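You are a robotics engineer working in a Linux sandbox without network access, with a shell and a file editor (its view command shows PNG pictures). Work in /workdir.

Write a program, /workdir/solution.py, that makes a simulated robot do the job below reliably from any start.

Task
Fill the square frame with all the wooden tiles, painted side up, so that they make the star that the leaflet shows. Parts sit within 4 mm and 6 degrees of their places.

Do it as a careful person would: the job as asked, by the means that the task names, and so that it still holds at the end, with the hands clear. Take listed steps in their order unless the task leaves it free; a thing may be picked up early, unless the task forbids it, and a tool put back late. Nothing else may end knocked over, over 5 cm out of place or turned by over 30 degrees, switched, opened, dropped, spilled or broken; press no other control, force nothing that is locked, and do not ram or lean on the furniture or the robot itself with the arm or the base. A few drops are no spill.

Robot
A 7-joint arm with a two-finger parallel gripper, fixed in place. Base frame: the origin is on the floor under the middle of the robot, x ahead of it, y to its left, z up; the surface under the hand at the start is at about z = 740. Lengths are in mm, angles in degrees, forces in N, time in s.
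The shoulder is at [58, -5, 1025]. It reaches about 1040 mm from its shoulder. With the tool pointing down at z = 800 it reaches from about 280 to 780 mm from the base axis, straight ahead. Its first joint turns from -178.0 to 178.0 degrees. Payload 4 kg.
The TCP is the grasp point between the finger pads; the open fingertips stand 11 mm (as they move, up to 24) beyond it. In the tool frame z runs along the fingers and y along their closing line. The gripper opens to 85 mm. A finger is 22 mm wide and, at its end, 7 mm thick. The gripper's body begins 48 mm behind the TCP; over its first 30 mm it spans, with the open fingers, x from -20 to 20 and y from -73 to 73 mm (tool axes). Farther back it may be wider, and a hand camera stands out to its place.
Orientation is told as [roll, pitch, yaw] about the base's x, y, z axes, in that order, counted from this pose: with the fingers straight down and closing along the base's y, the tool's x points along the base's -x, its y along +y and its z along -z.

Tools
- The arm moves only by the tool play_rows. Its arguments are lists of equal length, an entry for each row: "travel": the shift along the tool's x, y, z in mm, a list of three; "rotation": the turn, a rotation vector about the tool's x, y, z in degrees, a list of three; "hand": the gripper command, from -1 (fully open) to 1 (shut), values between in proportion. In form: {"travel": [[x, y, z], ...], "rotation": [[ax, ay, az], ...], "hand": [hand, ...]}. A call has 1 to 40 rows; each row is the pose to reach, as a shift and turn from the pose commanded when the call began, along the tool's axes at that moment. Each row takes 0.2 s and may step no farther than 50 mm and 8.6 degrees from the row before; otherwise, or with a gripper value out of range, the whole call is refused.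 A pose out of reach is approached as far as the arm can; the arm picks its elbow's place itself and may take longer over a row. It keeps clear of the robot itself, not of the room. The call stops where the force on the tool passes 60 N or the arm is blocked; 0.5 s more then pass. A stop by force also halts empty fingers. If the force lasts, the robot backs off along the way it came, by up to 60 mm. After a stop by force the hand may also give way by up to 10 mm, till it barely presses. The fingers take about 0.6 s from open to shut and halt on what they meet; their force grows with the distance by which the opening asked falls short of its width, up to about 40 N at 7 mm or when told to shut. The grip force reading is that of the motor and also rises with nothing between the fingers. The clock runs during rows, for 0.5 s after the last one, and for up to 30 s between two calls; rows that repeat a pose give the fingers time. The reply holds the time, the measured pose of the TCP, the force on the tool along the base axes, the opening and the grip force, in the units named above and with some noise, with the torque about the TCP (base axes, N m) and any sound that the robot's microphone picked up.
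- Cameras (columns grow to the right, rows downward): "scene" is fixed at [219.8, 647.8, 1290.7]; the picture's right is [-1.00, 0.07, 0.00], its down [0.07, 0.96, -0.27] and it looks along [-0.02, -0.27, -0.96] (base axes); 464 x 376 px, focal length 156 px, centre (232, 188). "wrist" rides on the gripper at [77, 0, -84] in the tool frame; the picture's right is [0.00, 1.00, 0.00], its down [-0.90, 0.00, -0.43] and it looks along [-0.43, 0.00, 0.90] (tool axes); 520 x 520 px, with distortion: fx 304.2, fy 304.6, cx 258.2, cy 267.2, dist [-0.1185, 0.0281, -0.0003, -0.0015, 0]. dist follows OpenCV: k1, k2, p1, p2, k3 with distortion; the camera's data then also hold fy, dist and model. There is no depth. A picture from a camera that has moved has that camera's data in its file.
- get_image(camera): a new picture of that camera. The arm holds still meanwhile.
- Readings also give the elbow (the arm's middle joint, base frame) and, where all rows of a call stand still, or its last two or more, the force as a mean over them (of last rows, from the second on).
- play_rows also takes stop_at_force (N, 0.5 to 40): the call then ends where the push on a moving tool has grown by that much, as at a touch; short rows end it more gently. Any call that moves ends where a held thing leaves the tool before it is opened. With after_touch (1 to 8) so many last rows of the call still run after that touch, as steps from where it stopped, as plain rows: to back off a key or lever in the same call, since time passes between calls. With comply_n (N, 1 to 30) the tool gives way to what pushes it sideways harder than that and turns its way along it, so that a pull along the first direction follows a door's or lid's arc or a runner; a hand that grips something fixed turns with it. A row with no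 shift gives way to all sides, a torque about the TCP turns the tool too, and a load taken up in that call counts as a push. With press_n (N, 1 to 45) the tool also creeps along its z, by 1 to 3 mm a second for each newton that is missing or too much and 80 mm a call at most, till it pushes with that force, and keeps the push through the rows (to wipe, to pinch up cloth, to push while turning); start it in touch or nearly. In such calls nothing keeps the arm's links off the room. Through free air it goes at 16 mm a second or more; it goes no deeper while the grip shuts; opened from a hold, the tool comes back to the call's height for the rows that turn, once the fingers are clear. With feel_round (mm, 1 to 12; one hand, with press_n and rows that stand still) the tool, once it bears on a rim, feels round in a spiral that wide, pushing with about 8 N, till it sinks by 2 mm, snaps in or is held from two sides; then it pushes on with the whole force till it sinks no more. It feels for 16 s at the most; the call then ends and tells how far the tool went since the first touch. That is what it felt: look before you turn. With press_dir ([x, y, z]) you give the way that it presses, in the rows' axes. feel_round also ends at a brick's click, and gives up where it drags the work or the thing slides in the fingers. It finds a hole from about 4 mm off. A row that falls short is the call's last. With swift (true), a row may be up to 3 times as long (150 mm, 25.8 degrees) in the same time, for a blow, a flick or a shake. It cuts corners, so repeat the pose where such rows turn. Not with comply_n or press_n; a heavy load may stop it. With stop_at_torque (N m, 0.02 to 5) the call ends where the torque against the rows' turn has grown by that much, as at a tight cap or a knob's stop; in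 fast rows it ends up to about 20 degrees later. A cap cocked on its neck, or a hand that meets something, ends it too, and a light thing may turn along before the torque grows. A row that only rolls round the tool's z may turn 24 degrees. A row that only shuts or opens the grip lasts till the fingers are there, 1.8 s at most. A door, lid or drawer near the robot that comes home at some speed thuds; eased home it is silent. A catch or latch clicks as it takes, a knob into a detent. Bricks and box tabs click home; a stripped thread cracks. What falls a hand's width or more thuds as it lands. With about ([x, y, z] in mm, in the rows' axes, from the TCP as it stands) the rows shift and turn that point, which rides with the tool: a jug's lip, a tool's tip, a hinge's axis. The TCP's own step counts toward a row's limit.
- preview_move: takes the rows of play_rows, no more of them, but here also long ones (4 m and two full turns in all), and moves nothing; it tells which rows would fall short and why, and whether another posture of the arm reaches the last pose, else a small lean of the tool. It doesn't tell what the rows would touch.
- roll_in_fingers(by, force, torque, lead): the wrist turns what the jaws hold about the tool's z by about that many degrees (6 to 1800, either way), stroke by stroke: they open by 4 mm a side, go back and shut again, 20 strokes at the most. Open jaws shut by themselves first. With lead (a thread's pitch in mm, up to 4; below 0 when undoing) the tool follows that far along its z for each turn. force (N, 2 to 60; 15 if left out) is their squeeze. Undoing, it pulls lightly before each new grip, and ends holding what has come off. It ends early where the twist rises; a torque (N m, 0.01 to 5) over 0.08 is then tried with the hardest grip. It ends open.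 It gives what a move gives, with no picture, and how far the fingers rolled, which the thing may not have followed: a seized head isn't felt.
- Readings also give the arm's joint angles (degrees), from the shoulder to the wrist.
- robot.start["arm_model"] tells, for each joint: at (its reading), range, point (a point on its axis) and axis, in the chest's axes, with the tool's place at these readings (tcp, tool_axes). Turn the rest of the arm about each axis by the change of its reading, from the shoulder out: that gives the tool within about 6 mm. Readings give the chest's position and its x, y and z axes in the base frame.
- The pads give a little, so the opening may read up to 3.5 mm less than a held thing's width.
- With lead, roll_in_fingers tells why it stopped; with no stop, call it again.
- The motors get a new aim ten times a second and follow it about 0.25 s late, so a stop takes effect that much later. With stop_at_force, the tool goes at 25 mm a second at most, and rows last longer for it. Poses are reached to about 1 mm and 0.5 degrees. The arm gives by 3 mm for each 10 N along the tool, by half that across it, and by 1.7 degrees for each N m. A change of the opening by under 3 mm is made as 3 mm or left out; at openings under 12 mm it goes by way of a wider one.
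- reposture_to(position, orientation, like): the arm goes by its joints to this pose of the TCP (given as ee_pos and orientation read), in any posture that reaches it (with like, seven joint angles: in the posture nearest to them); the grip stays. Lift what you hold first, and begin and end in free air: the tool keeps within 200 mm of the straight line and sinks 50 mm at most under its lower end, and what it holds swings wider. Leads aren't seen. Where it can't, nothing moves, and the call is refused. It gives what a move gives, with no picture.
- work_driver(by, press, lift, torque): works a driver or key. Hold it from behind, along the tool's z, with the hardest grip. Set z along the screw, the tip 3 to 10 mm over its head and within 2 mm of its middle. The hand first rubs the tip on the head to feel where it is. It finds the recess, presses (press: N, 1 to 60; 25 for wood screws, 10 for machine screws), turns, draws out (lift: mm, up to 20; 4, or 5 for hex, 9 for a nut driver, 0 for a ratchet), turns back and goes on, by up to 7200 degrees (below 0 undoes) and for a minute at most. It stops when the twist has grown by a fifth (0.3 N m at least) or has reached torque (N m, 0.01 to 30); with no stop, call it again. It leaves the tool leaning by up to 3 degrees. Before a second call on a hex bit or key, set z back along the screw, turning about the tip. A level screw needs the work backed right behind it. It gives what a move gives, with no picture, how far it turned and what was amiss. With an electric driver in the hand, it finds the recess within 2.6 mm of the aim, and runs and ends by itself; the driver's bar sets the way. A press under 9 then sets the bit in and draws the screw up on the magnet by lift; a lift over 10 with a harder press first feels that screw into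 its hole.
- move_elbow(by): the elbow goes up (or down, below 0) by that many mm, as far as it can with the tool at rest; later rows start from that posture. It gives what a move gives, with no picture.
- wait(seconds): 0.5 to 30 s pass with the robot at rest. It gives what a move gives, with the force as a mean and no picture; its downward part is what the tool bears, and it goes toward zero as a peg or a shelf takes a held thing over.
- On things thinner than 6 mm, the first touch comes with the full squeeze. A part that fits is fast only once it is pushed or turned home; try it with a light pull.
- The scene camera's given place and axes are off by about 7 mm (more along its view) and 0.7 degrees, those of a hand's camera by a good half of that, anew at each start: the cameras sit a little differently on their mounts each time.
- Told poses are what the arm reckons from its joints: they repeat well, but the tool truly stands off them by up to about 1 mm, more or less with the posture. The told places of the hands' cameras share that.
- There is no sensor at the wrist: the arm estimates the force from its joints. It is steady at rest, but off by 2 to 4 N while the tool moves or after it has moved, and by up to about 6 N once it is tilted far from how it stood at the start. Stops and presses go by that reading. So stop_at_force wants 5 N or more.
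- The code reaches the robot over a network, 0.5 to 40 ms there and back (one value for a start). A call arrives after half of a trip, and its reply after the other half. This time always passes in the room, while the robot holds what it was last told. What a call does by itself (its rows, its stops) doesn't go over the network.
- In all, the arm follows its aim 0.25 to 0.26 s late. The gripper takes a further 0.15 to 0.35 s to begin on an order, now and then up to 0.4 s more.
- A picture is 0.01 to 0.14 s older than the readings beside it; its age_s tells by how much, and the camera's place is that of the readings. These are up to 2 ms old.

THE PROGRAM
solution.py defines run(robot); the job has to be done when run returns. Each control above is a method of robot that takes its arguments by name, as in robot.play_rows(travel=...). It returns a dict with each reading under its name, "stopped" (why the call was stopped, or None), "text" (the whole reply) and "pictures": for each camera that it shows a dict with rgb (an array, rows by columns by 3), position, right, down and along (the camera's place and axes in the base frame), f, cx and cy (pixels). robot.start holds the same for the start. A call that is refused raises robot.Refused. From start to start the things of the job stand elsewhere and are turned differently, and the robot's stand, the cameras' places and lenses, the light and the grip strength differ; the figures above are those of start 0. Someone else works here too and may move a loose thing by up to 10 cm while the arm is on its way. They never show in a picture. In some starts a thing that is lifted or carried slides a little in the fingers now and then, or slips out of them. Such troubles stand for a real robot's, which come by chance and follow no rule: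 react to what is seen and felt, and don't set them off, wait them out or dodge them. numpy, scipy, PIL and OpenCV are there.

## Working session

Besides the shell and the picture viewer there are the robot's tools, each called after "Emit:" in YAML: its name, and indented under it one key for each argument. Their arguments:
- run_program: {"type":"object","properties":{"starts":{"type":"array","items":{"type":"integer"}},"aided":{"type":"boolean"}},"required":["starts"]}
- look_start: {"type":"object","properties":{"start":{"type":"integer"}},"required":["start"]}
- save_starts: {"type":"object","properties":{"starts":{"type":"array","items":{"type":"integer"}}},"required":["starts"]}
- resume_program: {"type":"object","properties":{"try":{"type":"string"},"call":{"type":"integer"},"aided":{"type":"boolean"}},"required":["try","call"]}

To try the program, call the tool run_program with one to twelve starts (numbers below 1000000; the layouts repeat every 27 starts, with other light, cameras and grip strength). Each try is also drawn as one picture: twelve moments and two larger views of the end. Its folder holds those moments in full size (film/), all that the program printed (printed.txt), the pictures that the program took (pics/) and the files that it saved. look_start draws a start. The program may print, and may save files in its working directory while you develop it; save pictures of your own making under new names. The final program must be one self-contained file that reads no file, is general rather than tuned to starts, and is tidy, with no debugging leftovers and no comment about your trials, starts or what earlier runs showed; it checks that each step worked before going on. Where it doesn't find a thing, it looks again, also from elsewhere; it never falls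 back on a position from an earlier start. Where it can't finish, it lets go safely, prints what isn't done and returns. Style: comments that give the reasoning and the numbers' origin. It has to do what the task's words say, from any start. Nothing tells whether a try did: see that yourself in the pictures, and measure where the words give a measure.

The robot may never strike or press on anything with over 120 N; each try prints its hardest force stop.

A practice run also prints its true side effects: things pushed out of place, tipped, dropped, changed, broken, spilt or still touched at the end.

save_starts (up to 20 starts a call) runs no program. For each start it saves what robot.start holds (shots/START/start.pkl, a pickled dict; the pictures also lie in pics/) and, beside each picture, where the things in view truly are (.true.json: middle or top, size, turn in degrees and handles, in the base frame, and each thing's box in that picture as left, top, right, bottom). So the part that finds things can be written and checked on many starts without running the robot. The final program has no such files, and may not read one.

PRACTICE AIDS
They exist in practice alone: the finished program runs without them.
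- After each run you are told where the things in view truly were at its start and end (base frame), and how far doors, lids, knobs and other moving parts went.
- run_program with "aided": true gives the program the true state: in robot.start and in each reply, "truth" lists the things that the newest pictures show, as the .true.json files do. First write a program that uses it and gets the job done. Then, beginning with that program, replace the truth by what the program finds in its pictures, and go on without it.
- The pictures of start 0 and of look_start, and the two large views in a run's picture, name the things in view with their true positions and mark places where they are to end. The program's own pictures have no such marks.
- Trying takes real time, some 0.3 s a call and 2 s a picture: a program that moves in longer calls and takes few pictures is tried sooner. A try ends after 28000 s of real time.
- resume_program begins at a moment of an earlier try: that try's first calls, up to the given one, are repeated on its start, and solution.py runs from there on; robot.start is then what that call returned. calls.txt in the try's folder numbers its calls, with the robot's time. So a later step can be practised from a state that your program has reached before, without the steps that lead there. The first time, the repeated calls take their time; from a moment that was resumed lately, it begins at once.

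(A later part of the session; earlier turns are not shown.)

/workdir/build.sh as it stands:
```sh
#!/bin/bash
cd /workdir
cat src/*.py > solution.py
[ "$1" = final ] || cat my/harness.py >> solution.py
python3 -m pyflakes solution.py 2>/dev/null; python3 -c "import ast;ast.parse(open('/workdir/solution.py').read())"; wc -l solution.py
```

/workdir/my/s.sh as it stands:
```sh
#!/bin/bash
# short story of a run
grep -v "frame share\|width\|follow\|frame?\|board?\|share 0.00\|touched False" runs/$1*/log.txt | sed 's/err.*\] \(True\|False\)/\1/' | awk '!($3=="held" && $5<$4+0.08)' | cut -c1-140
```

```bash
cd /workdir && ./build.sh; grep -h "EXP\|TROUBLE\|Trace" runs/021_*/log.txt | cut -c1-200
```

```text
2020 solution.py
[39 84] TROUBLE the yellow diamond is not where it was
[64 135] EXP gre [-72.09 727.22 759.14] tilt 20 -> 0 want [-52.   0.   0.] got [-27.74   3.69 -11.14  22.39  -1.1  -88.03] lean [-0.01  0.1  -0.99] False
[78 167] EXP whi [142.39 755.81 764.  ] tilt 0 -> 0 want [  0. -45.   0.] got [  0.41 -41.96   0.     0.    -0.    -0.07] lean [ 0.02  0.21 -0.98] True
[92 199] EXP red [ 29.12 734.01 769.5 ] tilt 0 -> 0 want [ 13.46 -50.23   0.  ] got [   1.86  -34.35    0.     -0.      0.   -168.55] lean [-0.01  0.24 -0.97] False
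[106 230] EXP gre [229.78 648.07 764.  ] tilt 0 -> 0 want [-19.32  -5.18   0.  ] got [-17.13  -4.21   0.    -0.    -0.     0.16] lean [ 0.  0. -1.] True
[119 260] EXP whi [642.92 218.07 764.  ] tilt 0 -> 0 want [-38.97  22.5    0.  ] got [-35.71  20.04   0.     0.     0.     0.26] lean [ 0.  0. -1.] True
[133 290] EXP gre [477.62 425.24 764.  ] tilt 0 -> 0 want [  5.18 -19.32   0.  ] got [  5.87 -18.41   0.     0.     0.   -89.93] lean [ 0.  0. -1.] True
[147 322] EXP red [150.85 595.85 769.5 ] tilt 0 -> 0 want [-19.09  19.09   0.  ] got [-1.4   8.89  0.   -0.    0.   12.38] lean [ 0.  0. -1.] False
[161 353] EXP yel [  9.9  607.87 766.5 ] tilt 0 -> 0 want [17.32 10.    0.  ] got [15.73  9.39  0.    0.    0.   -0.02] lean [ 0.  0. -1.] True
[50 110] EXP yel [ 49.86 795.54 756.77] tilt 92 -> 92 want [-45.03 -26.     0.  ] got [-32.81 -22.51   0.59   0.01  -0.1    2.58] lean [ 0.02  0.37 -0.93] False
[69 150] EXP whi [193.18 684.76 751.78] tilt 93 -> 92 want [ 45.03 -26.     0.  ] got [ 22.81 -13.64   0.39   0.03  -0.73  -0.03] lean [ 0.01  0.07 -1.  ] False
[82 182] EXP whi [673.07 164.22 748.  ] tilt 0 -> 0 want [36.77 36.77  0.  ] got [27.65 35.81  0.    0.    0.   -0.58] lean [ 0.  0. -1.] False
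[101 222] EXP whi [ 81.73 422.32 756.43] tilt 90 -> 90 want [-26.08   6.99   0.  ] got [-10.24   1.5   -0.09   0.02  -0.47  -2.1 ] lean [ 0.  0. -1.] False
[121 266] EXP red [383.43 128.09 767.12] tilt 22 -> 92 want [-50.23  13.46   0.  ] got [-68.53  16.53  -9.9  -33.06 -74.58 -14.27] lean [ 0.  0. -1.] False
[134 294] EXP red [ 27.53 659.97 769.5 ] tilt 0 -> 0 want [27.  0.  0.] got [  8.33   3.03   0.     0.    -0.   -10.8 ] lean [ 0.  0. -1.] False
[148 324] EXP gre [211.7  586.06 764.  ] tilt 0 -> 0 want [-19.09  19.09   0.  ] got [-17.6   14.62   0.     0.     0.   179.5 ] lean [ 0.  0. -1.] False
[162 355] EXP gre [-59.52 615.83 764.  ] tilt 0 -> 0 want [27.  0.  0.] got [  22.04   -0.19    0.     -0.     -0.   -175.24] lean [ 0.  0. -1.] False
[175 383] EXP gre [457.78 355.55 764.  ] tilt 0 -> 0 want [ -5.18 -19.32   0.  ] got [ -4.88 -16.37   0.     0.    -0.   179.92] lean [ 0.  0. -1.] True
[45 106] EXP whi [143.23 810.44 748.  ] tilt 0 -> 0 want [ 38.97 -22.5    0.  ] got [ 40.3  -21.76   0.    -0.     0.    -0.48] lean [ 0.04  0.37 -0.93] True
[64 147] EXP yel [321.15 301.71 763.8 ] tilt 21 -> 32 want [-36.77  36.77   0.  ] got [-16.39  25.76  -7.08 -18.31  21.89   8.73] lean [ 0.  0. -1.] False
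[78 181] EXP yel [ 77.81 842.23 766.5 ] tilt 0 -> 0 want [ -0. -45.   0.] got [   0.51  -41.29    0.     -0.      0.   -179.56] lean [ 0.01  0.47 -0.88] True
[92 214] EXP red [ 14.18 750.91 769.5 ] tilt 0 -> 0 want [ 13.46 -50.23   0.  ] got [   1.67  -34.79    0.      0.      0.   -163.15] lean [-0.02  0.31 -0.95] False
[105 246] EXP gre [180.44 685.79 764.  ] tilt 0 -> 0 want [ 26.   -45.03   0.  ] got [ 21.17 -33.8    0.    -0.    -0.     2.26] lean [ 0.01  0.1  -0.99] False
[119 277] EXP gre [-63.93 698.07 764.  ] tilt 0 -> 0 want [ 13.5  -23.38   0.  ] got [   7.2   -14.21    0.      0.     -0.   -164.98] lean [-0.03  0.17 -0.98] False
[132 308] EXP whi [644.37 219.09 764.  ] tilt 0 -> 0 want [-38.97  22.5    0.  ] got [-34.64  19.37   0.    -0.     0.    -0.96] lean [ 0.  0. -1.] True
[145 338] EXP yel [ 14.16 634.83 766.5 ] tilt 0 -> 0 want [19.09 19.09  0.  ] got [14.65 19.11  0.    0.    0.    5.07] lean [ 0.  0. -1.] False
[158 367] EXP gre [497.87 381.71 764.  ] tilt 0 -> 0 want [-23.38  13.5    0.  ] got [-17.93   9.85   0.     0.     0.   -10.74] lean [ 0.  0. -1.] False
```

Emit:
run_program:
  starts: [216,219,222,223,224,225,201,203,206,207,208,209]

```text
start 216: the program ran to its end; ended at 690 s after 358 calls; force stops 0; side effects: none; picture: runs/022_start216/film.png
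truly, at the start (base frame, mm): square tile frame middle [317.0, 501.0, 748.0], turned -45.0 degrees; square tile middle [-40.0, 702.0, 764.0], turned 2.0 degrees; square tile middle [178.0, 696.0, 764.0], turned 45.0 degrees; square tile middle [513.0, 100.0, 759.0], turned -103.0 degrees; square tile middle [636.0, 295.0, 759.0], turned -24.0 degrees; triangle tile middle [152.0, 571.0, 764.0], turned 172.0 degrees; triangle tile middle [118.0, 757.0, 764.0], turned 30.0 degrees; triangle tile middle [479.0, 277.0, 764.0], turned 41.0 degrees; triangle tile middle [608.0, 231.0, 764.0], turned 43.0 degrees; diamond tile middle [7.0, 597.0, 758.0], turned -77.0 degrees; diamond tile middle [70.0, 824.0, 766.0], turned 56.0 degrees; diamond tile middle [367.0, 300.0, 766.0], turned -51.0 degrees; diamond tile middle [545.0, 212.0, 766.0], turned -51.0 degrees; diamond tile middle [32.0, 739.0, 769.0], turned -46.0 degrees; diamond tile middle [245.0, 648.0, 769.0], turned 69.0 degrees; diamond tile middle [454.0, 192.0, 769.0], turned -75.0 degrees
truly, at the end (base frame, mm): square tile frame middle [317.0, 501.0, 748.0], turned -45.0 degrees; square tile middle [236.0, 501.0, 755.0], turned 45.0 degrees; square tile middle [317.0, 581.0, 755.0], turned 45.0 degrees; square tile middle [317.0, 420.0, 755.0], turned -45.0 degrees; square tile middle [398.0, 501.0, 755.0], turned -45.0 degrees; triangle tile middle [271.0, 546.0, 755.0], turned 135.0 degrees; triangle tile middle [362.0, 456.0, 755.0], turned -45.0 degrees; triangle tile middle [361.0, 546.0, 755.0], turned 45.0 degrees; triangle tile middle [271.0, 456.0, 755.0], turned -135.0 degrees; diamond tile middle [276.0, 484.0, 758.0], turned 0.0 degrees; diamond tile middle [357.0, 518.0, 758.0],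 turned 0.0 degrees; diamond tile middle [334.0, 460.0, 758.0], turned -90.0 degrees; diamond tile middle [299.0, 541.0, 758.0], turned -91.0 degrees; diamond tile middle [332.0, 541.0, 761.0], turned -135.0 degrees; diamond tile middle [300.0, 461.0, 761.0], turned 45.0 degrees; diamond tile middle [277.0, 517.0, 761.0], turned -45.0 degrees
The star is complete.
t 689.6 cpu 73 troubles 1 [130 262] the fingers did not close on the white triangle as they should

start 219: the program ran to its end; ended at 184 s after 56 calls; force stops 0; side effects: none; picture: runs/022_start219/film.png
truly, at the start (base frame, mm): square tile frame middle [463.0, 441.0, 748.0], turned -46.0 degrees; square tile middle [83.0, 645.0, 764.0], turned 144.0 degrees; square tile middle [349.0, 586.0, 764.0], turned -38.0 degrees; square tile middle [633.0, 69.0, 764.0], turned -54.0 degrees; square tile middle [614.0, 348.0, 764.0], turned 91.0 degrees; triangle tile middle [231.0, 472.0, 764.0], turned -51.0 degrees; triangle tile middle [331.0, 686.0, 748.0], turned 100.0 degrees; triangle tile middle [623.0, 190.0, 764.0], turned 157.0 degrees; triangle tile middle [761.0, 130.0, 764.0], turned 22.0 degrees; diamond tile middle [163.0, 526.0, 766.0], turned -3.0 degrees; diamond tile middle [173.0, 794.0, 756.0], turned 38.0 degrees; diamond tile middle [482.0, 228.0, 766.0], turned -95.0 degrees; diamond tile middle [690.0, 115.0, 766.0], turned -55.0 degrees; diamond tile middle [167.0, 665.0, 769.0], turned -49.0 degrees; diamond tile middle [297.0, 535.0, 769.0], turned -49.0 degrees; diamond tile middle [549.0, 138.0, 769.0], turned 30.0 degrees
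truly, at the end (base frame, mm): square tile frame middle [463.0, 441.0, 748.0], turned -46.0 degrees; square tile middle [83.0, 645.0, 764.0], turned 144.0 degrees; square tile middle [349.0, 586.0, 764.0], turned -38.0 degrees; square tile middle [633.0, 69.0, 764.0], turned -54.0 degrees; square tile middle [614.0, 348.0, 764.0], turned 91.0 degrees; triangle tile middle [231.0, 472.0, 764.0], turned -51.0 degrees; triangle tile middle [331.0, 686.0, 748.0], turned 100.0 degrees; triangle tile middle [623.0, 190.0, 764.0], turned 157.0 degrees; triangle tile middle [761.0, 130.0, 764.0], turned 22.0 degrees; diamond tile middle [163.0, 526.0, 766.0], turned -3.0 degrees; diamond tile middle [173.0, 794.0, 756.0], turned 38.0 degrees; diamond tile middle [482.0, 228.0, 766.0], turned -95.0 degrees; diamond tile middle [690.0, 115.0, 766.0], turned -55.0 degrees; diamond tile middle [167.0, 665.0, 769.0], turned -49.0 degrees; diamond tile middle [297.0, 535.0, 769.0], turned -49.0 degrees; diamond tile middle [549.0, 138.0, 769.0], turned 30.0 degrees
Stopped: the frame was not found
Not laid: green square, green square, green square, green square, white triangle, white triangle, white triangle, white triangle, yellow diamond, yellow diamond, yellow diamond, yellow diamond, red diamond, red diamond, red diamond, red diamond
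t 184.5 cpu 101 troubles 0

start 222: the program ran to its end; ended at 652 s after 341 calls; force stops 0; side effects: none; picture: runs/022_start222/film.png
truly, at the start (base frame, mm): square tile frame middle [458.0, 430.0, 748.0], turned -45.0 degrees; square tile middle [74.0, 619.0, 764.0], turned -152.0 degrees; square tile middle [395.0, 569.0, 764.0], turned -1.0 degrees; square tile middle [637.0, 60.0, 764.0], turned 53.0 degrees; square tile middle [611.0, 342.0, 764.0], turned 95.0 degrees; triangle tile middle [239.0, 455.0, 764.0], turned 173.0 degrees; triangle tile middle [326.0, 709.0, 751.0], turned 151.0 degrees; triangle tile middle [628.0, 185.0, 764.0], turned 45.0 degrees; triangle tile middle [787.0, 149.0, 764.0], turned 140.0 degrees; diamond tile middle [155.0, 532.0, 766.0], turned -104.0 degrees; diamond tile middle [259.0, 746.0, 763.0], turned 18.0 degrees; diamond tile middle [480.0, 208.0, 766.0], turned -11.0 degrees; diamond tile middle [698.0, 125.0, 766.0], turned -48.0 degrees; diamond tile middle [167.0, 665.0, 769.0], turned -49.0 degrees; diamond tile middle [297.0, 535.0, 769.0], turned -49.0 degrees; diamond tile middle [581.0, 137.0, 769.0], turned -40.0 degrees
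truly, at the end (base frame, mm): square tile frame middle [458.0, 430.0, 748.0], turned -45.0 degrees; square tile middle [377.0, 430.0, 755.0], turned -135.0 degrees; square tile middle [458.0, 511.0, 755.0], turned -45.0 degrees; square tile middle [539.0, 429.0, 755.0], turned 45.0 degrees; square tile middle [458.0, 349.0, 755.0], turned 135.0 degrees; triangle tile middle [413.0, 475.0, 755.0], turned 135.0 degrees; triangle tile middle [503.0, 384.0, 755.0], turned -45.0 degrees; triangle tile middle [503.0, 475.0, 755.0], turned 45.0 degrees; triangle tile middle [413.0, 385.0, 755.0], turned -135.0 degrees; diamond tile middle [442.0, 471.0, 758.0], turned -90.0 degrees; diamond tile middle [417.0, 413.0, 758.0], turned 0.0 degrees; diamond tile middle [499.0, 446.0, 758.0], turned 1.0 degrees; diamond tile middle [474.0, 389.0, 758.0], turned -90.0 degrees; diamond tile middle [475.0, 470.0, 761.0], turned -135.0 degrees; diamond tile middle [418.0, 447.0, 761.0], turned -45.0 degrees; diamond tile middle [441.0, 389.0, 761.0], turned 46.0 degrees
The star is complete.
t 651.8 cpu 70 troubles 1 [49 109] the green square is not where it was

start 223: the program ran to its end; ended at 627 s after 332 calls; force stops 0; side effects: none; picture: runs/022_start223/film.png
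truly, at the start (base frame, mm): square tile frame middle [456.0, 434.0, 748.0], turned -51.0 degrees; square tile middle [111.0, 616.0, 764.0], turned -45.0 degrees; square tile middle [380.0, 593.0, 764.0], turned -167.0 degrees; square tile middle [638.0, 81.0, 764.0], turned -52.0 degrees; square tile middle [669.0, 302.0, 764.0], turned -29.0 degrees; triangle tile middle [240.0, 475.0, 764.0], turned 64.0 degrees; triangle tile middle [307.0, 686.0, 764.0], turned -68.0 degrees; triangle tile middle [630.0, 195.0, 764.0], turned 39.0 degrees; triangle tile middle [801.0, 171.0, 764.0], turned -68.0 degrees; diamond tile middle [179.0, 554.0, 766.0], turned -48.0 degrees; diamond tile middle [235.0, 768.0, 762.0], turned -17.0 degrees; diamond tile middle [479.0, 201.0, 765.0], turned 6.0 degrees; diamond tile middle [718.0, 100.0, 766.0], turned 120.0 degrees; diamond tile middle [161.0, 670.0, 769.0], turned -47.0 degrees; diamond tile middle [296.0, 545.0, 769.0], turned -47.0 degrees; diamond tile middle [578.0, 151.0, 769.0], turned -45.0 degrees
truly, at the end (base frame, mm): square tile frame middle [456.0, 434.0, 748.0], turned -51.0 degrees; square tile middle [448.0, 354.0, 755.0], turned -50.0 degrees; square tile middle [536.0, 426.0, 755.0], turned -140.0 degrees; square tile middle [375.0, 442.0, 755.0], turned -51.0 degrees; square tile middle [463.0, 514.0, 755.0], turned -50.0 degrees; triangle tile middle [505.0, 474.0, 755.0], turned 40.0 degrees; triangle tile middle [496.0, 385.0, 755.0], turned -50.0 degrees; triangle tile middle [415.0, 483.0, 755.0], turned 129.0 degrees; triangle tile middle [406.0, 393.0, 755.0], turned -141.0 degrees; diamond tile middle [498.0, 447.0, 758.0], turned -5.0 degrees; diamond tile middle [468.0, 392.0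, 758.0], turned -95.0 degrees; diamond tile middle [413.0, 421.0, 758.0], turned -6.0 degrees; diamond tile middle [444.0, 475.0, 758.0], turned 85.0 degrees; diamond tile middle [435.0, 395.0, 761.0], turned 40.0 degrees; diamond tile middle [417.0, 454.0, 761.0], turned -50.0 degrees; diamond tile middle [477.0, 472.0, 761.0], turned 40.0 degrees
The star is complete.
t 627.1 cpu 66 troubles 1 [112 219] the fingers did not close on the white triangle as they should

start 224: the program ran to its end; ended at 1604 s after 791 calls; force stops 0; side effects: none; picture: runs/022_start224/film.png
truly, at the start (base frame, mm): square tile frame middle [434.0, 373.0, 748.0], turned -44.0 degrees; square tile middle [21.0, 602.0, 761.0], turned 76.0 degrees; square tile middle [376.0, 528.0, 757.0], turned -116.0 degrees; square tile middle [621.0, 9.0, 764.0], turned -80.0 degrees; square tile middle [572.0, 287.0, 764.0], turned 31.0 degrees; triangle tile middle [196.0, 437.0, 764.0], turned 50.0 degrees; triangle tile middle [259.0, 596.0, 764.0], turned 136.0 degrees; triangle tile middle [604.0, 146.0, 764.0], turned 45.0 degrees; triangle tile middle [745.0, 121.0, 764.0], turned 45.0 degrees; diamond tile middle [134.0, 507.0, 766.0], turned -51.0 degrees; diamond tile middle [159.0, 724.0, 766.0], turned 86.0 degrees; diamond tile middle [453.0, 155.0, 766.0], turned 73.0 degrees; diamond tile middle [691.0, 57.0, 766.0], turned -60.0 degrees; diamond tile middle [103.0, 635.0, 769.0], turned -55.0 degrees; diamond tile middle [251.0, 493.0, 769.0], turned -49.0 degrees; diamond tile middle [557.0, 97.0, 769.0], turned -40.0 degrees
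truly, at the end (base frame, mm): square tile frame middle [434.0, 373.0, 748.0], turned -44.0 degrees; square tile middle [435.0, 293.0, 755.0], turned 46.0 degrees; square tile middle [432.0, 454.0, 755.0], turned -44.0 degrees; square tile middle [515.0, 375.0, 755.0], turned 47.0 degrees; triangle tile middle [478.0, 419.0, 755.0], turned 46.0 degrees; triangle tile middle [390.0, 327.0, 755.0], turned -133.0 degrees; triangle tile middle [474.0, 273.0, 764.0], turned 46.0 degrees; diamond tile middle [134.0, 507.0, 766.0], turned -51.0 degrees; diamond tile middle [159.0, 724.0, 766.0], turned 86.0 degrees; diamond tile middle [453.0, 155.0, 766.0], turned 73.0 degrees; diamond tile middle [691.0, 57.0, 766.0], turned -60.0 degrees; diamond tile middle [103.0, 635.0, 769.0], turned -55.0 degrees; diamond tile middle [251.0, 493.0, 769.0], turned -49.0 degrees; diamond tile middle [557.0, 97.0, 769.0], turned -40.0 degrees; diamond tile middle [489.0, 244.0, 769.0], turned 139.0 degrees; tile board middle [186.0, 558.0, 748.0], turned -45.0 degrees
Stopped: a white triangle is missing
Not laid: white triangle, yellow diamond, yellow diamond, yellow diamond, yellow diamond, red diamond, red diamond, red diamond, red diamond
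t 1603.6 cpu 223 troubles 13 [94 215] the tile has slipped out|[194 392] the tile has slipped out|[273 536] the tile has slipped out|[290 568] the tile has slipped out|[352 698] a white triangle is missing|[405 808] a white triangle is missing|[458 916] a white triangle is missing|[517 1040] a white triangle is missing|[571 1150] a white triangle is missing|[624 1257] a white triangle is missing|[677 1366] a white triangle is

start 225: the program ran to its end; ended at 694 s after 354 calls; force stops 0; side effects: none; picture: runs/022_start225/film.png
truly, at the start (base frame, mm): square tile frame middle [291.0, 431.0, 748.0], turned -50.0 degrees; square tile middle [-92.0, 613.0, 759.0], turned 150.0 degrees; square tile middle [194.0, 584.0, 764.0], turned -42.0 degrees; square tile middle [498.0, 8.0, 756.0], turned -46.0 degrees; square tile middle [481.0, 335.0, 764.0], turned -26.0 degrees; triangle tile middle [82.0, 483.0, 764.0], turned 47.0 degrees; triangle tile middle [75.0, 600.0, 764.0], turned 40.0 degrees; triangle tile middle [483.0, 200.0, 764.0], turned 44.0 degrees; triangle tile middle [666.0, 212.0, 748.0], turned -145.0 degrees; diamond tile middle [24.0, 555.0, 766.0], turned -54.0 degrees; diamond tile middle [37.0, 765.0, 764.0], turned -76.0 degrees; diamond tile middle [322.0, 216.0, 766.0], turned -28.0 degrees; diamond tile middle [557.0, 96.0, 766.0], turned -177.0 degrees; diamond tile middle [18.0, 673.0, 769.0], turned -53.0 degrees; diamond tile middle [140.0, 535.0, 769.0], turned -53.0 degrees; diamond tile middle [435.0, 152.0, 769.0], turned -41.0 degrees
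truly, at the end (base frame, mm): square tile frame middle [291.0, 431.0, 748.0], turned -50.0 degrees; square tile middle [284.0, 351.0, 755.0], turned 130.0 degrees; square tile middle [371.0, 425.0, 755.0], turned -50.0 degrees; square tile middle [210.0, 438.0, 755.0], turned -50.0 degrees; square tile middle [297.0, 512.0, 755.0], turned -50.0 degrees; triangle tile middle [340.0, 472.0, 755.0], turned 40.0 degrees; triangle tile middle [332.0, 383.0, 755.0], turned -50.0 degrees; triangle tile middle [250.0, 480.0, 755.0], turned 131.0 degrees; triangle tile middle [242.0, 390.0, 755.0], turned -140.0 degrees; diamond tile middle [278.0, 473.0, 758.0], turned -95.0 degrees; diamond tile middle [304.0, 390.0, 758.0], turned -95.0 degrees; diamond tile middle [249.0, 419.0, 758.0], turned -5.0 degrees; diamond tile middle [332.0, 445.0, 758.0], turned 175.0 degrees; diamond tile middle [270.0, 392.0, 761.0], turned -140.0 degrees; diamond tile middle [252.0, 452.0, 761.0], turned -49.0 degrees; diamond tile middle [311.0, 470.0, 761.0], turned 40.0 degrees
The star is complete.
t 693.9 cpu 73 troubles 1 [258 505] something new lies by the yellow diamond

start 201: the program ran to its end; ended at 564 s after 295 calls; force stops 0; side effects: none; picture: runs/022_start201/film.png
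truly, at the start (base frame, mm): square tile frame middle [458.0, 430.0, 748.0], turned -45.0 degrees; square tile middle [121.0, 635.0, 764.0], turned -52.0 degrees; square tile middle [351.0, 589.0, 764.0], turned -43.0 degrees; square tile middle [636.0, 16.0, 757.0], turned -108.0 degrees; square tile middle [641.0, 310.0, 764.0], turned -145.0 degrees; triangle tile middle [236.0, 491.0, 764.0], turned 45.0 degrees; triangle tile middle [291.0, 659.0, 764.0], turned -120.0 degrees; triangle tile middle [624.0, 200.0, 764.0], turned 44.0 degrees; triangle tile middle [797.0, 186.0, 764.0], turned 118.0 degrees; diamond tile middle [180.0, 565.0, 766.0], turned -55.0 degrees; diamond tile middle [219.0, 762.0, 766.0], turned -92.0 degrees; diamond tile middle [579.0, 368.0, 766.0], turned -99.0 degrees; diamond tile middle [718.0, 83.0, 763.0], turned -44.0 degrees; diamond tile middle [177.0, 682.0, 769.0], turned -54.0 degrees; diamond tile middle [295.0, 542.0, 769.0], turned -54.0 degrees; diamond tile middle [582.0, 114.0, 769.0], turned 117.0 degrees
truly, at the end (base frame, mm): square tile frame middle [458.0, 429.0, 748.0], turned -45.0 degrees; square tile middle [378.0, 429.0, 755.0], turned -45.0 degrees; square tile middle [459.0, 510.0, 755.0], turned -45.0 degrees; square tile middle [539.0, 429.0, 755.0], turned -45.0 degrees; square tile middle [458.0, 349.0, 755.0], turned -135.0 degrees; triangle tile middle [504.0, 474.0, 755.0], turned 45.0 degrees; triangle tile middle [413.0, 384.0, 755.0], turned -135.0 degrees; triangle tile middle [504.0, 384.0, 755.0], turned -45.0 degrees; triangle tile middle [414.0, 475.0, 755.0], turned 134.0 degrees; diamond tile middle [475.0, 388.0, 758.0], turned -90.0 degrees; diamond tile middle [498.0,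 446.0, 758.0], turned 180.0 degrees; diamond tile middle [442.0, 470.0, 758.0], turned -90.0 degrees; diamond tile middle [418.0, 412.0, 758.0], turned 180.0 degrees; diamond tile middle [441.0, 388.0, 761.0], turned -135.0 degrees; diamond tile middle [498.0, 412.0, 761.0], turned -45.0 degrees; diamond tile middle [475.0, 470.0, 761.0], turned 45.0 degrees
The star is complete.
t 563.6 cpu 62 troubles 0

start 203: the program ran to its end; ended at 791 s after 404 calls; force stops 0; side effects: none; picture: runs/022_start203/film.png
truly, at the start (base frame, mm): square tile frame middle [352.0, 395.0, 748.0], turned -45.0 degrees; square tile middle [10.0, 592.0, 764.0], turned -55.0 degrees; square tile middle [229.0, 569.0, 764.0], turned 73.0 degrees; square tile middle [544.0, -7.0, 762.0], turned -13.0 degrees; square tile middle [492.0, 317.0, 764.0], turned -86.0 degrees; triangle tile middle [142.0, 363.0, 756.0], turned -82.0 degrees; triangle tile middle [155.0, 597.0, 764.0], turned 117.0 degrees; triangle tile middle [516.0, 163.0, 764.0], turned 48.0 degrees; triangle tile middle [633.0, 158.0, 764.0], turned 47.0 degrees; diamond tile middle [29.0, 482.0, 762.0], turned 166.0 degrees; diamond tile middle [137.0, 694.0, 766.0], turned -93.0 degrees; diamond tile middle [349.0, 179.0, 766.0], turned -37.0 degrees; diamond tile middle [589.0, 107.0, 766.0], turned -44.0 degrees; diamond tile middle [68.0, 636.0, 769.0], turned -57.0 degrees; diamond tile middle [199.0, 456.0, 769.0], turned 94.0 degrees; diamond tile middle [463.0, 73.0, 769.0], turned -120.0 degrees
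truly, at the end (base frame, mm): square tile frame middle [352.0, 394.0, 748.0], turned -45.0 degrees; square tile middle [432.0, 394.0, 755.0], turned -45.0 degrees; square tile middle [351.0, 475.0, 755.0], turned 45.0 degrees; square tile middle [272.0, 394.0, 755.0], turned 45.0 degrees; square tile middle [352.0, 314.0, 755.0], turned -45.0 degrees; triangle tile middle [306.0, 349.0, 755.0], turned -135.0 degrees; triangle tile middle [306.0, 439.0, 755.0], turned 135.0 degrees; triangle tile middle [397.0, 440.0, 755.0], turned 45.0 degrees; triangle tile middle [397.0, 349.0, 755.0], turned -45.0 degrees; diamond tile middle [368.0, 354.0, 758.0], turned 90.0 degrees; diamond tile middle [335.0, 435.0, 758.0], turned -89.0 degrees; diamond tile middle [311.0, 377.0, 758.0], turned 0.0 degrees; diamond tile middle [392.0, 411.0, 758.0], turned 0.0 degrees; diamond tile middle [369.0, 435.0, 761.0], turned -134.0 degrees; diamond tile middle [311.0, 411.0, 761.0], turned 135.0 degrees; diamond tile middle [335.0, 354.0, 761.0], turned -135.0 degrees
The star is complete.
t 790.5 cpu 85 troubles 1 [376 736] the green square does not lie as it should

start 206: the program ran to its end; ended at 2387 s after 1297 calls; force stops 0; side effects: none; picture: runs/022_start206/film.png
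truly, at the start (base frame, mm): square tile frame middle [352.0, 465.0, 748.0], turned -45.0 degrees; square tile middle [4.0, 673.0, 764.0], turned -49.0 degrees; square tile middle [274.0, 592.0, 758.0], turned -136.0 degrees; square tile middle [535.0, 122.0, 764.0], turned -48.0 degrees; square tile middle [537.0, 317.0, 764.0], turned -151.0 degrees; triangle tile middle [121.0, 502.0, 764.0], turned -93.0 degrees; triangle tile middle [208.0, 715.0, 764.0], turned 94.0 degrees; triangle tile middle [518.0, 235.0, 764.0], turned 44.0 degrees; triangle tile middle [665.0, 249.0, 764.0], turned -48.0 degrees; diamond tile middle [67.0, 606.0, 766.0], turned -52.0 degrees; diamond tile middle [110.0, 773.0, 766.0], turned -47.0 degrees; diamond tile middle [319.0, 246.0, 756.0], turned -73.0 degrees; diamond tile middle [587.0, 174.0, 766.0], turned -48.0 degrees; diamond tile middle [57.0, 723.0, 769.0], turned -51.0 degrees; diamond tile middle [183.0, 589.0, 769.0], turned -51.0 degrees; diamond tile middle [470.0, 187.0, 769.0], turned -41.0 degrees
truly, at the end (base frame, mm): square tile frame middle [352.0, 465.0, 748.0], turned -45.0 degrees; square tile middle [433.0, 465.0, 755.0], turned -44.0 degrees; square tile middle [353.0, 385.0, 755.0], turned -135.0 degrees; square tile middle [352.0, 546.0, 755.0], turned -44.0 degrees; square tile middle [271.0, 465.0, 755.0], turned -135.0 degrees; triangle tile middle [307.0, 420.0, 755.0], turned -135.0 degrees; triangle tile middle [307.0, 511.0, 755.0], turned 135.0 degrees; triangle tile middle [397.0, 511.0, 755.0], turned 45.0 degrees; triangle tile middle [397.0, 420.0, 755.0], turned -45.0 degrees; diamond tile middle [369.0, 424.0, 758.0], turned -90.0 degrees; diamond tile middle [192.0, 610.0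, 766.0], turned -47.0 degrees; diamond tile middle [312.0, 448.0, 758.0], turned 180.0 degrees; diamond tile middle [335.0, 506.0, 758.0], turned -89.0 degrees; diamond tile middle [336.0, 425.0, 761.0], turned -135.0 degrees; diamond tile middle [312.0, 482.0, 761.0], turned -45.0 degrees; diamond tile middle [496.0, 321.0, 769.0], turned -51.0 degrees
Stopped: a move was refused: row 10 steps farther than a row can; nothing moved
Not laid: yellow diamond, red diamond
t 2387.4 cpu 267 troubles 12 [114 224] the white triangle is not where it was|[1221 2235] a move was refused: row 10 steps farther than a row can; nothing moved|[1227 2246] a move was refused: row 7 steps farther than a row can; nothing moved|[1234 2267] a move was refused: row 11 steps farther than a row can; nothing moved|[1240 2278] a move was refused: row 8 steps farther than a row can; nothing moved|[1246 2290] a move wa

start 207: the program ran to its end; ended at 3611 s after 1916 calls; force stops 0; side effects: none; picture: runs/022_start207/film.png
truly, at the start (base frame, mm): square tile frame middle [330.0, 470.0, 748.0], turned 47.0 degrees; square tile middle [-13.0, 645.0, 764.0], turned -41.0 degrees; square tile middle [251.0, 619.0, 764.0], turned -47.0 degrees; square tile middle [565.0, 90.0, 760.0], turned -12.0 degrees; square tile middle [502.0, 367.0, 764.0], turned -42.0 degrees; triangle tile middle [127.0, 499.0, 764.0], turned -90.0 degrees; triangle tile middle [101.0, 639.0, 764.0], turned 50.0 degrees; triangle tile middle [509.0, 246.0, 764.0], turned 43.0 degrees; triangle tile middle [653.0, 233.0, 764.0], turned -45.0 degrees; diamond tile middle [193.0, 757.0, 759.0], turned -147.0 degrees; diamond tile middle [79.0, 758.0, 766.0], turned -39.0 degrees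; diamond tile middle [396.0, 266.0, 766.0], turned -50.0 degrees; diamond tile middle [576.0, 183.0, 766.0], turned -50.0 degrees; diamond tile middle [33.0, 701.0, 769.0], turned -43.0 degrees; diamond tile middle [176.0, 586.0, 769.0], turned -43.0 degrees; diamond tile middle [469.0, 138.0, 769.0], turned 128.0 degrees
truly, at the end (base frame, mm): square tile frame middle [330.0, 470.0, 748.0], turned 47.0 degrees; square tile middle [326.0, 550.0, 755.0], turned -43.0 degrees; square tile middle [333.0, 389.0, 755.0], turned -43.0 degrees; square tile middle [410.0, 473.0, 755.0], turned -43.0 degrees; square tile middle [249.0, 467.0, 755.0], turned -42.0 degrees; triangle tile middle [286.0, 423.0, 755.0], turned -133.0 degrees; triangle tile middle [373.0, 517.0, 755.0], turned 47.0 degrees; triangle tile middle [376.0, 426.0, 755.0], turned -43.0 degrees; triangle tile middle [282.0, 513.0, 755.0], turned 137.0 degrees; diamond tile middle [290.0, 452.0, 758.0], turned -178.0 degrees; diamond tile middle [369.0, 488.0, 758.0], turned 3.0 degrees; diamond tile middle [88.0, 599.0, 766.0], turned -165.0 degrees; diamond tile middle [348.0, 430.0, 758.0], turned -88.0 degrees; diamond tile middle [184.0, 615.0, 769.0], turned -139.0 degrees; diamond tile middle [288.0, 485.0, 761.0], turned -43.0 degrees; diamond tile middle [473.0, 326.0, 769.0], turned 38.0 degrees
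Not laid: yellow diamond, red diamond, red diamond
t 3611.3 cpu 348 troubles 0

start 208: the program ran to its end; ended at 686 s after 357 calls; force stops 0; side effects: none; picture: runs/022_start208/film.png
truly, at the start (base frame, mm): square tile frame middle [437.0, 469.0, 748.0], turned -50.0 degrees; square tile middle [33.0, 634.0, 764.0], turned -106.0 degrees; square tile middle [346.0, 606.0, 764.0], turned -52.0 degrees; square tile middle [609.0, 88.0, 764.0], turned -119.0 degrees; square tile middle [579.0, 356.0, 764.0], turned -41.0 degrees; triangle tile middle [197.0, 453.0, 748.0], turned 48.0 degrees; triangle tile middle [185.0, 634.0, 764.0], turned 47.0 degrees; triangle tile middle [589.0, 235.0, 764.0], turned 44.0 degrees; triangle tile middle [737.0, 231.0, 764.0], turned 103.0 degrees; diamond tile middle [140.0, 584.0, 766.0], turned -47.0 degrees; diamond tile middle [170.0, 754.0, 766.0], turned -42.0 degrees; diamond tile middle [401.0, 256.0, 758.0], turned -87.0 degrees; diamond tile middle [658.0, 174.0, 766.0], turned -48.0 degrees; diamond tile middle [121.0, 700.0, 769.0], turned -46.0 degrees; diamond tile middle [258.0, 577.0, 769.0], turned -46.0 degrees; diamond tile middle [541.0, 187.0, 769.0], turned -41.0 degrees
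truly, at the end (base frame, mm): square tile frame middle [437.0, 469.0, 748.0], turned -50.0 degrees; square tile middle [517.0, 461.0, 755.0], turned -140.0 degrees; square tile middle [357.0, 477.0, 755.0], turned -50.0 degrees; square tile middle [429.0, 389.0, 755.0], turned -141.0 degrees; square tile middle [445.0, 550.0, 755.0], turned -50.0 degrees; triangle tile middle [387.0, 429.0, 755.0], turned -141.0 degrees; triangle tile middle [477.0, 419.0, 755.0], turned -51.0 degrees; triangle tile middle [486.0, 510.0, 755.0], turned 39.0 degrees; triangle tile middle [397.0, 519.0, 755.0], turned 130.0 degrees; diamond tile middle [479.0, 482.0, 758.0], turned -5.0 degrees; diamond tile middle [449.0, 428.0, 758.0], turned -96.0 degrees; diamond tile middle [425.0, 511.0, 758.0], turned -95.0 degrees; diamond tile middle [395.0, 456.0, 758.0], turned -6.0 degrees; diamond tile middle [458.0, 507.0, 761.0], turned 40.0 degrees; diamond tile middle [400.0, 490.0, 761.0], turned -50.0 degrees; diamond tile middle [416.0, 430.0, 761.0], turned 39.0 degrees
The star is complete.
t 686.1 cpu 76 troubles 1 [305 577] the tile has slipped out

start 209: the program ran to its end; ended at 760 s after 395 calls; force stops 0; side effects: none; picture: runs/022_start209/film.png
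truly, at the start (base frame, mm): square tile frame middle [358.0, 538.0, 748.0], turned -42.0 degrees; square tile middle [-62.0, 717.0, 761.0], turned 175.0 degrees; square tile middle [236.0, 685.0, 764.0], turned -39.0 degrees; square tile middle [534.0, 199.0, 764.0], turned -45.0 degrees; square tile middle [532.0, 428.0, 764.0], turned -49.0 degrees; triangle tile middle [139.0, 546.0, 764.0], turned 30.0 degrees; triangle tile middle [116.0, 696.0, 764.0], turned 43.0 degrees; triangle tile middle [512.0, 311.0, 764.0], turned 46.0 degrees; triangle tile middle [681.0, 251.0, 752.0], turned 9.0 degrees; diamond tile middle [63.0, 631.0, 766.0], turned -105.0 degrees; diamond tile middle [108.0, 817.0, 766.0], turned -46.0 degrees; diamond tile middle [334.0, 355.0, 756.0], turned -134.0 degrees; diamond tile middle [583.0, 253.0, 766.0], turned -46.0 degrees; diamond tile middle [56.0, 766.0, 769.0], turned -50.0 degrees; diamond tile middle [184.0, 634.0, 769.0], turned -50.0 degrees; diamond tile middle [466.0, 261.0, 769.0], turned -38.0 degrees
truly, at the end (base frame, mm): square tile frame middle [358.0, 539.0, 748.0], turned -42.0 degrees; square tile middle [354.0, 619.0, 755.0], turned 138.0 degrees; square tile middle [277.0, 535.0, 755.0], turned -43.0 degrees; square tile middle [438.0, 542.0, 755.0], turned -42.0 degrees; square tile middle [361.0, 459.0, 755.0], turned -43.0 degrees; triangle tile middle [400.0, 585.0, 755.0], turned 47.0 degrees; triangle tile middle [405.0, 496.0, 755.0], turned -43.0 degrees; triangle tile middle [310.0, 582.0, 755.0], turned 137.0 degrees; triangle tile middle [315.0, 492.0, 755.0], turned -133.0 degrees; diamond tile middle [377.0, 499.0, 758.0], turned -88.0 degrees; diamond tile middle [397.0, 557.0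, 758.0], turned 2.0 degrees; diamond tile middle [318.0, 521.0, 758.0], turned -177.0 degrees; diamond tile middle [339.0, 579.0, 758.0], turned -88.0 degrees; diamond tile middle [343.0, 498.0, 761.0], turned -133.0 degrees; diamond tile middle [398.0, 524.0, 761.0], turned -43.0 degrees; diamond tile middle [372.0, 580.0, 761.0], turned 47.0 degrees
The star is complete.
t 759.9 cpu 82 troubles 0
```

```bash
cd /workdir; cat runs/022_start219/log.txt | cut -c1-150 | head -50; echo; my/s.sh 022_start207 | grep -v "tile? " | sed -n '30,62p'
```

```text
[1 0] frame? 1.0 0.99 [470. 433. 749.]
[3 11] frame? 1.0 0.98 [472. 440. 736.]
[11 26] frame? 0.96 0.99 [472. 440. 736.]
[13 35] frame? 1.0 0.97 [459. 437. 736.]
[15 47] frame? 1.0 0.99 [472. 440. 736.]
[23 62] frame? 0.96 0.99 [471. 440. 736.]
[25 70] frame? 1.0 0.99 [456. 438. 736.]
[27 85] frame? 1.0 0.99 [472. 440. 736.]
[35 100] frame? 0.97 0.99 [472. 440. 736.]
[38 111] frame? 0.6 0.15 [213. 597. 738.]
[38 111] frame? 0.4 0.09 [229. 658. 755.]
[38 111] frame? 0.34 0.1 [134. 603. 745.]
[40 125] frame? 0.57 0.15 [223. 611. 747.]
[40 125] frame? 0.5 0.22 [466. 432. 749.]
[40 125] frame? 0.39 0.38 [522. 393. 738.]
[42 137] frame? 1.0 0.99 [471. 441. 737.]
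[44 147] frame? 1.0 0.98 [472. 440. 736.]
[52 162] frame? 0.96 0.99 [471. 440. 736.]
[55 175] frame? 0.52 0.3 [365. 570. 737.]
[55 175] frame? 0.4 0.29 [273. 513. 737.]
[55 175] frame? 0.34 0.14 [139. 616. 743.]

[239 460] set down [456. 221. 788.] fall 0 cost 0.0 [-0.41 -0.    0.91]
[251 485] take yellow diamond [457.8 229.5 766.5] tilt 0 cost 0.0 [-0. -0. -1.] 49.526911934581186
[262 508] lay yellow diamond least 1.6 lift 1.6 True high 1.6 [-1.  -1.3  0.8]
[266 513] take red diamond [176.  585.5 769.5] tilt 0 cost 0.0 [ 0.  0. -1.] 49.526911934581186
[278 538] lay red diamond least 0.2 lift 0.8 True high 1.2 [-1.3  0.   0.5]
[282 542] take red diamond [449.2 315.8 769.5] tilt 0 cost 0.0 [ 0.  0. -1.] 49.526911934581186
[293 564] lay red diamond least 0.8 lift 1.2 True high 1.5 [-0.5 -0.4  0.1]
[297 569] take red diamond [468.2 138.4 769.5] tilt 0 cost 0.0 [-0. -0. -1.] 49.526911934581186
[308 592] lay red diamond least 0.9 lift 0.8 True high 0.9 [-0.9 -0.9  0.8]
[312 598] take red diamond [ 33.2 701.2 769.5] tilt 0 cost 0.0 [-0.  0. -1.] 49.526911934581186
[323 624] lay red diamond least 1.0 lift 0.4 True high 0.6 [-0.1 -1.2  0.9]
[339 654] fetch: cost 0.6, of it release -0.0, fall 0 32.526911934581186 [-0. -0. -1.] [ 0. -0.  1.]
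[339 654] take red diamond [314.1 429.3 760.9] tilt 0 cost 0.6 [-0. -0. -1.] 49.526911934581186
[347 668] set down [185. 614. 802.] fall 0 cost 0.0 [ 0. -0.  1.]
[359 690] fetch: cost 0.6, of it release -0.0, fall 0 32.526911934581186 [-0. -0. -1.] [-0. -0.  1.]
[359 690] take red diamond [344.1 510.1 760.9] tilt 0 cost 0.6 [-0. -0. -1.] 49.526911934581186
[367 705] set down [473. 326. 802.] fall 0 cost 0.0 [-0.  0.  1.]
[379 729] fetch: cost 1.6, of it release -0.0, fall 0 32.526911934581186 [ 0.01 -0.04 -1.  ] [0. 0. 1.]
[379 729] take yellow diamond [310.3 509.9 758.1] tilt 2 cost 1.6 [ 0.01 -0.04 -1.  ] 49.526911934581186
[387 741] set down [ 89. 603. 796.] fall 0 cost 0.0 [ 0. -0.  1.]
[399 765] fetch: cost -0.2, of it release -0.0, fall 0 32.526911934581186 [ 0. -0. -1.] [-0.  0.  1.]
[399 765] take yellow diamond [ 88.6 598.2 766.5] tilt 0 cost -0.2 [ 0. -0. -1.] 49.526911934581186
[407 780] set down [ 89. 598. 791.] fall 0 cost 0.0 [-0.  0.  1.]
[419 804] fetch: cost -0.1, of it release 0.0, fall 0 32.526911934581186 [-0.02 -0.1  -0.99] [0.1  0.   0.99]
[419 804] take yellow diamond [ 88.1 598.2 766.5] tilt 0 cost -0.1 [-0.02 -0.1  -0.99] 49.526911934581186
[427 820] set down [ 89. 600. 791.] fall 0 cost 0.0 [0.1  0.   0.99]
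[439 842] fetch: cost -0.1, of it release 0.0, fall 0 32.526911934581186 [ 0.06 -0.09 -0.99] [0.1  0.   0.99]
[439 842] take yellow diamond [ 88.3 598.6 766.5] tilt 0 cost -0.1 [ 0.06 -0.09 -0.99] 49.526911934581186
[447 857] set down [ 88. 600. 791.] fall 0 cost 0.0 [ 0.1  -0.    0.99]
[459 880] fetch: cost 0.3, of it release 0.0, fall 0 32.526911934581186 [-0.05  0.09 -0.99] [-0.1   0.    0.99]
[459 880] take yellow diamond [ 88.6 597.9 766.5] tilt 0 cost 0.3 [-0.05  0.09 -0.99] 49.526911934581186
[467 895] set down [ 93. 592. 790.] fall 0 cost 0.0 [-0.1   0.    0.99]
[479 918] fetch: cost 0.1, of it release 0.0, fall 0 32.526911934581186 [-0.03 -0.1  -0.99] [0.1  0.   0.99]
```

```bash
cd /workdir && my/s.sh 022_start206 | grep -v "tile? " | sed -n '30,62p'; echo ...; grep -n -B6 -A3 "TROUBLE: a move" runs/022_start206/log.txt | head -24 | cut -c1-170
```

```text
[232 445] set down [502. 316. 789.] fall 0 cost 0.0 [-0.31  0.    0.95]
[244 469] take yellow diamond [497.5 320.7 766.5] tilt 0 cost 0.0 [ 0.  0. -1.] 49.526911934581186
[255 490] lay yellow diamond least 1.6 lift 1.6 True high 1.1 [1.  2.  1.3]
[259 495] fetch: cost 3.1, of it release 2.1, fall 37 21.0 [ 0.04  0.01 -1.  ] [0.  0.8 0.6]
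[259 495] take yellow diamond [320.2 245.4 757.2] tilt 92 cost 1.0 [ 0.04  0.01 -1.  ] 38.0
[267 509] set down [521. 283. 790.] fall 37 cost 2.0 [0.  0.8 0.6]
[279 536] take yellow diamond [516.8 298.4 766.5] tilt 0 cost 0.0 [ 0. -0. -1.] 49.526911934581186
[290 559] lay yellow diamond least 1.6 lift 2.0 True high 2.0 [0.6 1.1 0. ]
[294 563] take red diamond [410.5 341.7 769.5] tilt 0 cost 0.0 [ 0. -0. -1.] 49.526911934581186
[305 585] lay red diamond least 0.3 lift 0.8 True high 0.7 [1.1 1.3 0.4]
[309 589] take red diamond [183.2 588.8 769.5] tilt 0 cost 0.0 [ 0.  0. -1.] 49.526911934581186
[320 613] lay red diamond least 0.8 lift 0.8 True high 1.0 [0.9 1.2 0.7]
[324 617] take red diamond [471.1 187.  769.5] tilt 0 cost 0.0 [ 0. -0. -1.] 49.526911934581186
[335 640] lay red diamond least 0.2 lift 0.8 True high 0.5 [ 1.4  1.3 -0.3]
[339 645] take red diamond [ 57.2 722.5 769.5] tilt 0 cost 0.6 [-0.07  0.08 -0.99] 49.526911934581186
[350 670] lay red diamond least 0.4 lift 2.0 True high 1.8 [0.7 1.6 0.5]
[360 688] fetch: cost 0.7, of it release -0.0, fall 0 32.526911934581186 [ 0. -0. -1.] [-0. -0.  1.]
[360 688] take red diamond [393.2 448.2 760.9] tilt 0 cost 0.7 [ 0. -0. -1.] 49.526911934581186
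[369 707] set down [496. 321. 802.] fall 0 cost 0.0 [-0. -0.  1.]
[381 728] fetch: cost 1.5, of it release 0.0, fall 0 32.526911934581186 [-0.02 -0.04 -1.  ] [0. 0. 1.]
[381 728] take yellow diamond [393.9 481.6 758.5] tilt 2 cost 1.5 [-0.02 -0.04 -1.  ] 49.526911934581186
[389 741] set down [198. 609. 795.] fall 0 cost 0.0 [ 0. -0.  1.]
[401 763] fetch: cost -0.2, of it release 0.0, fall 0 32.526911934581186 [ 0.  0. -1.] [0. 0. 1.]
[401 763] take yellow diamond [193.4 610.3 766.5] tilt 0 cost -0.2 [ 0.  0. -1.] 49.526911934581186
[409 776] set down [193. 609. 791.] fall 0 cost 0.0 [-0. -0.  1.]
[421 797] fetch: cost -0.2, of it release 0.0, fall 0 32.526911934581186 [ 0.  0. -1.] [0. 0. 1.]
[421 797] take yellow diamond [193.3 608.8 766.5] tilt 0 cost -0.2 [ 0.  0. -1.] 49.526911934581186
[430 815] set down [193. 609. 791.] fall 0 cost 0.0 [-0. -0.  1.]
[442 836] fetch: cost -0.2, of it release 0.0, fall 0 32.526911934581186 [ 0.  0. -1.] [0. 0. 1.]
[442 836] take yellow diamond [193.3 609.2 766.5] tilt 0 cost -0.2 [ 0.  0. -1.] 49.526911934581186
[450 850] set down [192. 609. 791.] fall 0 cost 0.0 [-0. -0.  1.]
[462 871] fetch: cost -0.1, of it release 0.0, fall 0 32.526911934581186 [-0.1   0.01 -0.99] [ 0.1  -0.    0.99]
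[462 871] take yellow diamond [193.  609.4 766.5] tilt 0 cost -0.1 [-0.1   0.01 -0.99] 49.526911934581186
...
520-[1205 2204] width 32.8 32.526911934581186 27.8
521-[1208 2207] held 0.73 0.77 [ 3.71 -0.06  0.02 -0.    0.    0.89] [ 3.88  0.07 -0.12 -0.    3.5   0.09]
522-[1208 2207] set down [195. 609. 791.] fall 4 cost 0.1 [ 0.1 -0.   1. ]
523-[1211 2212]   touched False [-0.1  0.5  2.7]
524-[1220 2227] fetch: cost 0.2, of it release 0.2, fall 6 32.526911934581186 [ 0.26 -0.05 -0.96] [ 0.31 -0.    0.95]
525-[1220 2227] take yellow diamond [193.  610.1 766.5] tilt 5 cost 0.0 [ 0.26 -0.05 -0.96] 49.526911934581186
526:[1221 2235] TROUBLE: a move was refused: row 10 steps farther than a row can; nothing moved
527-[1227 2246] fetch: cost 0.2, of it release 0.1, fall 6 32.526911934581186 [-0.08  0.02 -0.99] [ 0.1 -0.   1. ]
528-[1227 2246] take yellow diamond [193.  610.5 766.5] tilt 4 cost 0.0 [-0.08  0.02 -0.99] 49.526911934581186
529:[1227 2246] TROUBLE: a move was refused: row 7 steps farther than a row can; nothing moved
530-[1233 2259] fetch: cost 0.3, of it release 0.2, fall 6 32.526911934581186 [ 0.17 -0.03 -0.98] [-0.18  0.    0.98]
531-[1233 2259] take yellow diamond [192.9 610.2 766.5] tilt 5 cost 0.2 [ 0.17 -0.03 -0.98] 49.526911934581186
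532:[1234 2267] TROUBLE: a move was refused: row 11 steps farther than a row can; nothing moved
533-[1240 2278] fetch: cost 0.1, of it release 0.1, fall 6 32.526911934581186 [ 0.13  0.02 -0.98] [ 0.1 -0.   1. ]
534-[1240 2278] take yellow diamond [193.  610.4 766.5] tilt 5 cost -0.0 [ 0.13  0.02 -0.98] 49.526911934581186
535:[1240 2278] TROUBLE: a move was refused: row 8 steps farther than a row can; nothing moved
536-[1246 2290] fetch: cost 0.2, of it release 0.1, fall 6 32.526911934581186 [ 0.04 -0.1  -0.99] [ 0.1 -0.   1. ]
537-[1246 2290] take yellow diamond [193.2 610.2 766.5] tilt 5 cost 0.1 [ 0.04 -0.1  -0.99] 49.526911934581186
538:[1246 2290] TROUBLE: a move was refused: row 24 steps farther than a row can; nothing moved
539-[1252 2303] fetch: cost 0.1, of it release 0.2, fall 6 32.526911934581186 [ 0.23  0.02 -0.96] [ 0.18 -0.    0.98]
540-[1252 2303] take yellow diamond [192.9 610.3 766.5] tilt 5 cost -0.0 [ 0.23  0.02 -0.96] 49.526911934581186
541:[1252 2303] TROUBLE: a move was refused: row 9 steps farther than a row can; nothing moved
542-[1258 2316] fetch: cost 0.1, of it release 0.1, fall 6 32.526911934581186 [-0.13 -0.02 -0.98] [-0.1  0.   1. ]
543-[1258 2316] take yellow diamond [193.2 610.3 766.5] tilt 5 cost -0.0 [-0.13 -0.02 -0.98] 49.526911934581186
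```

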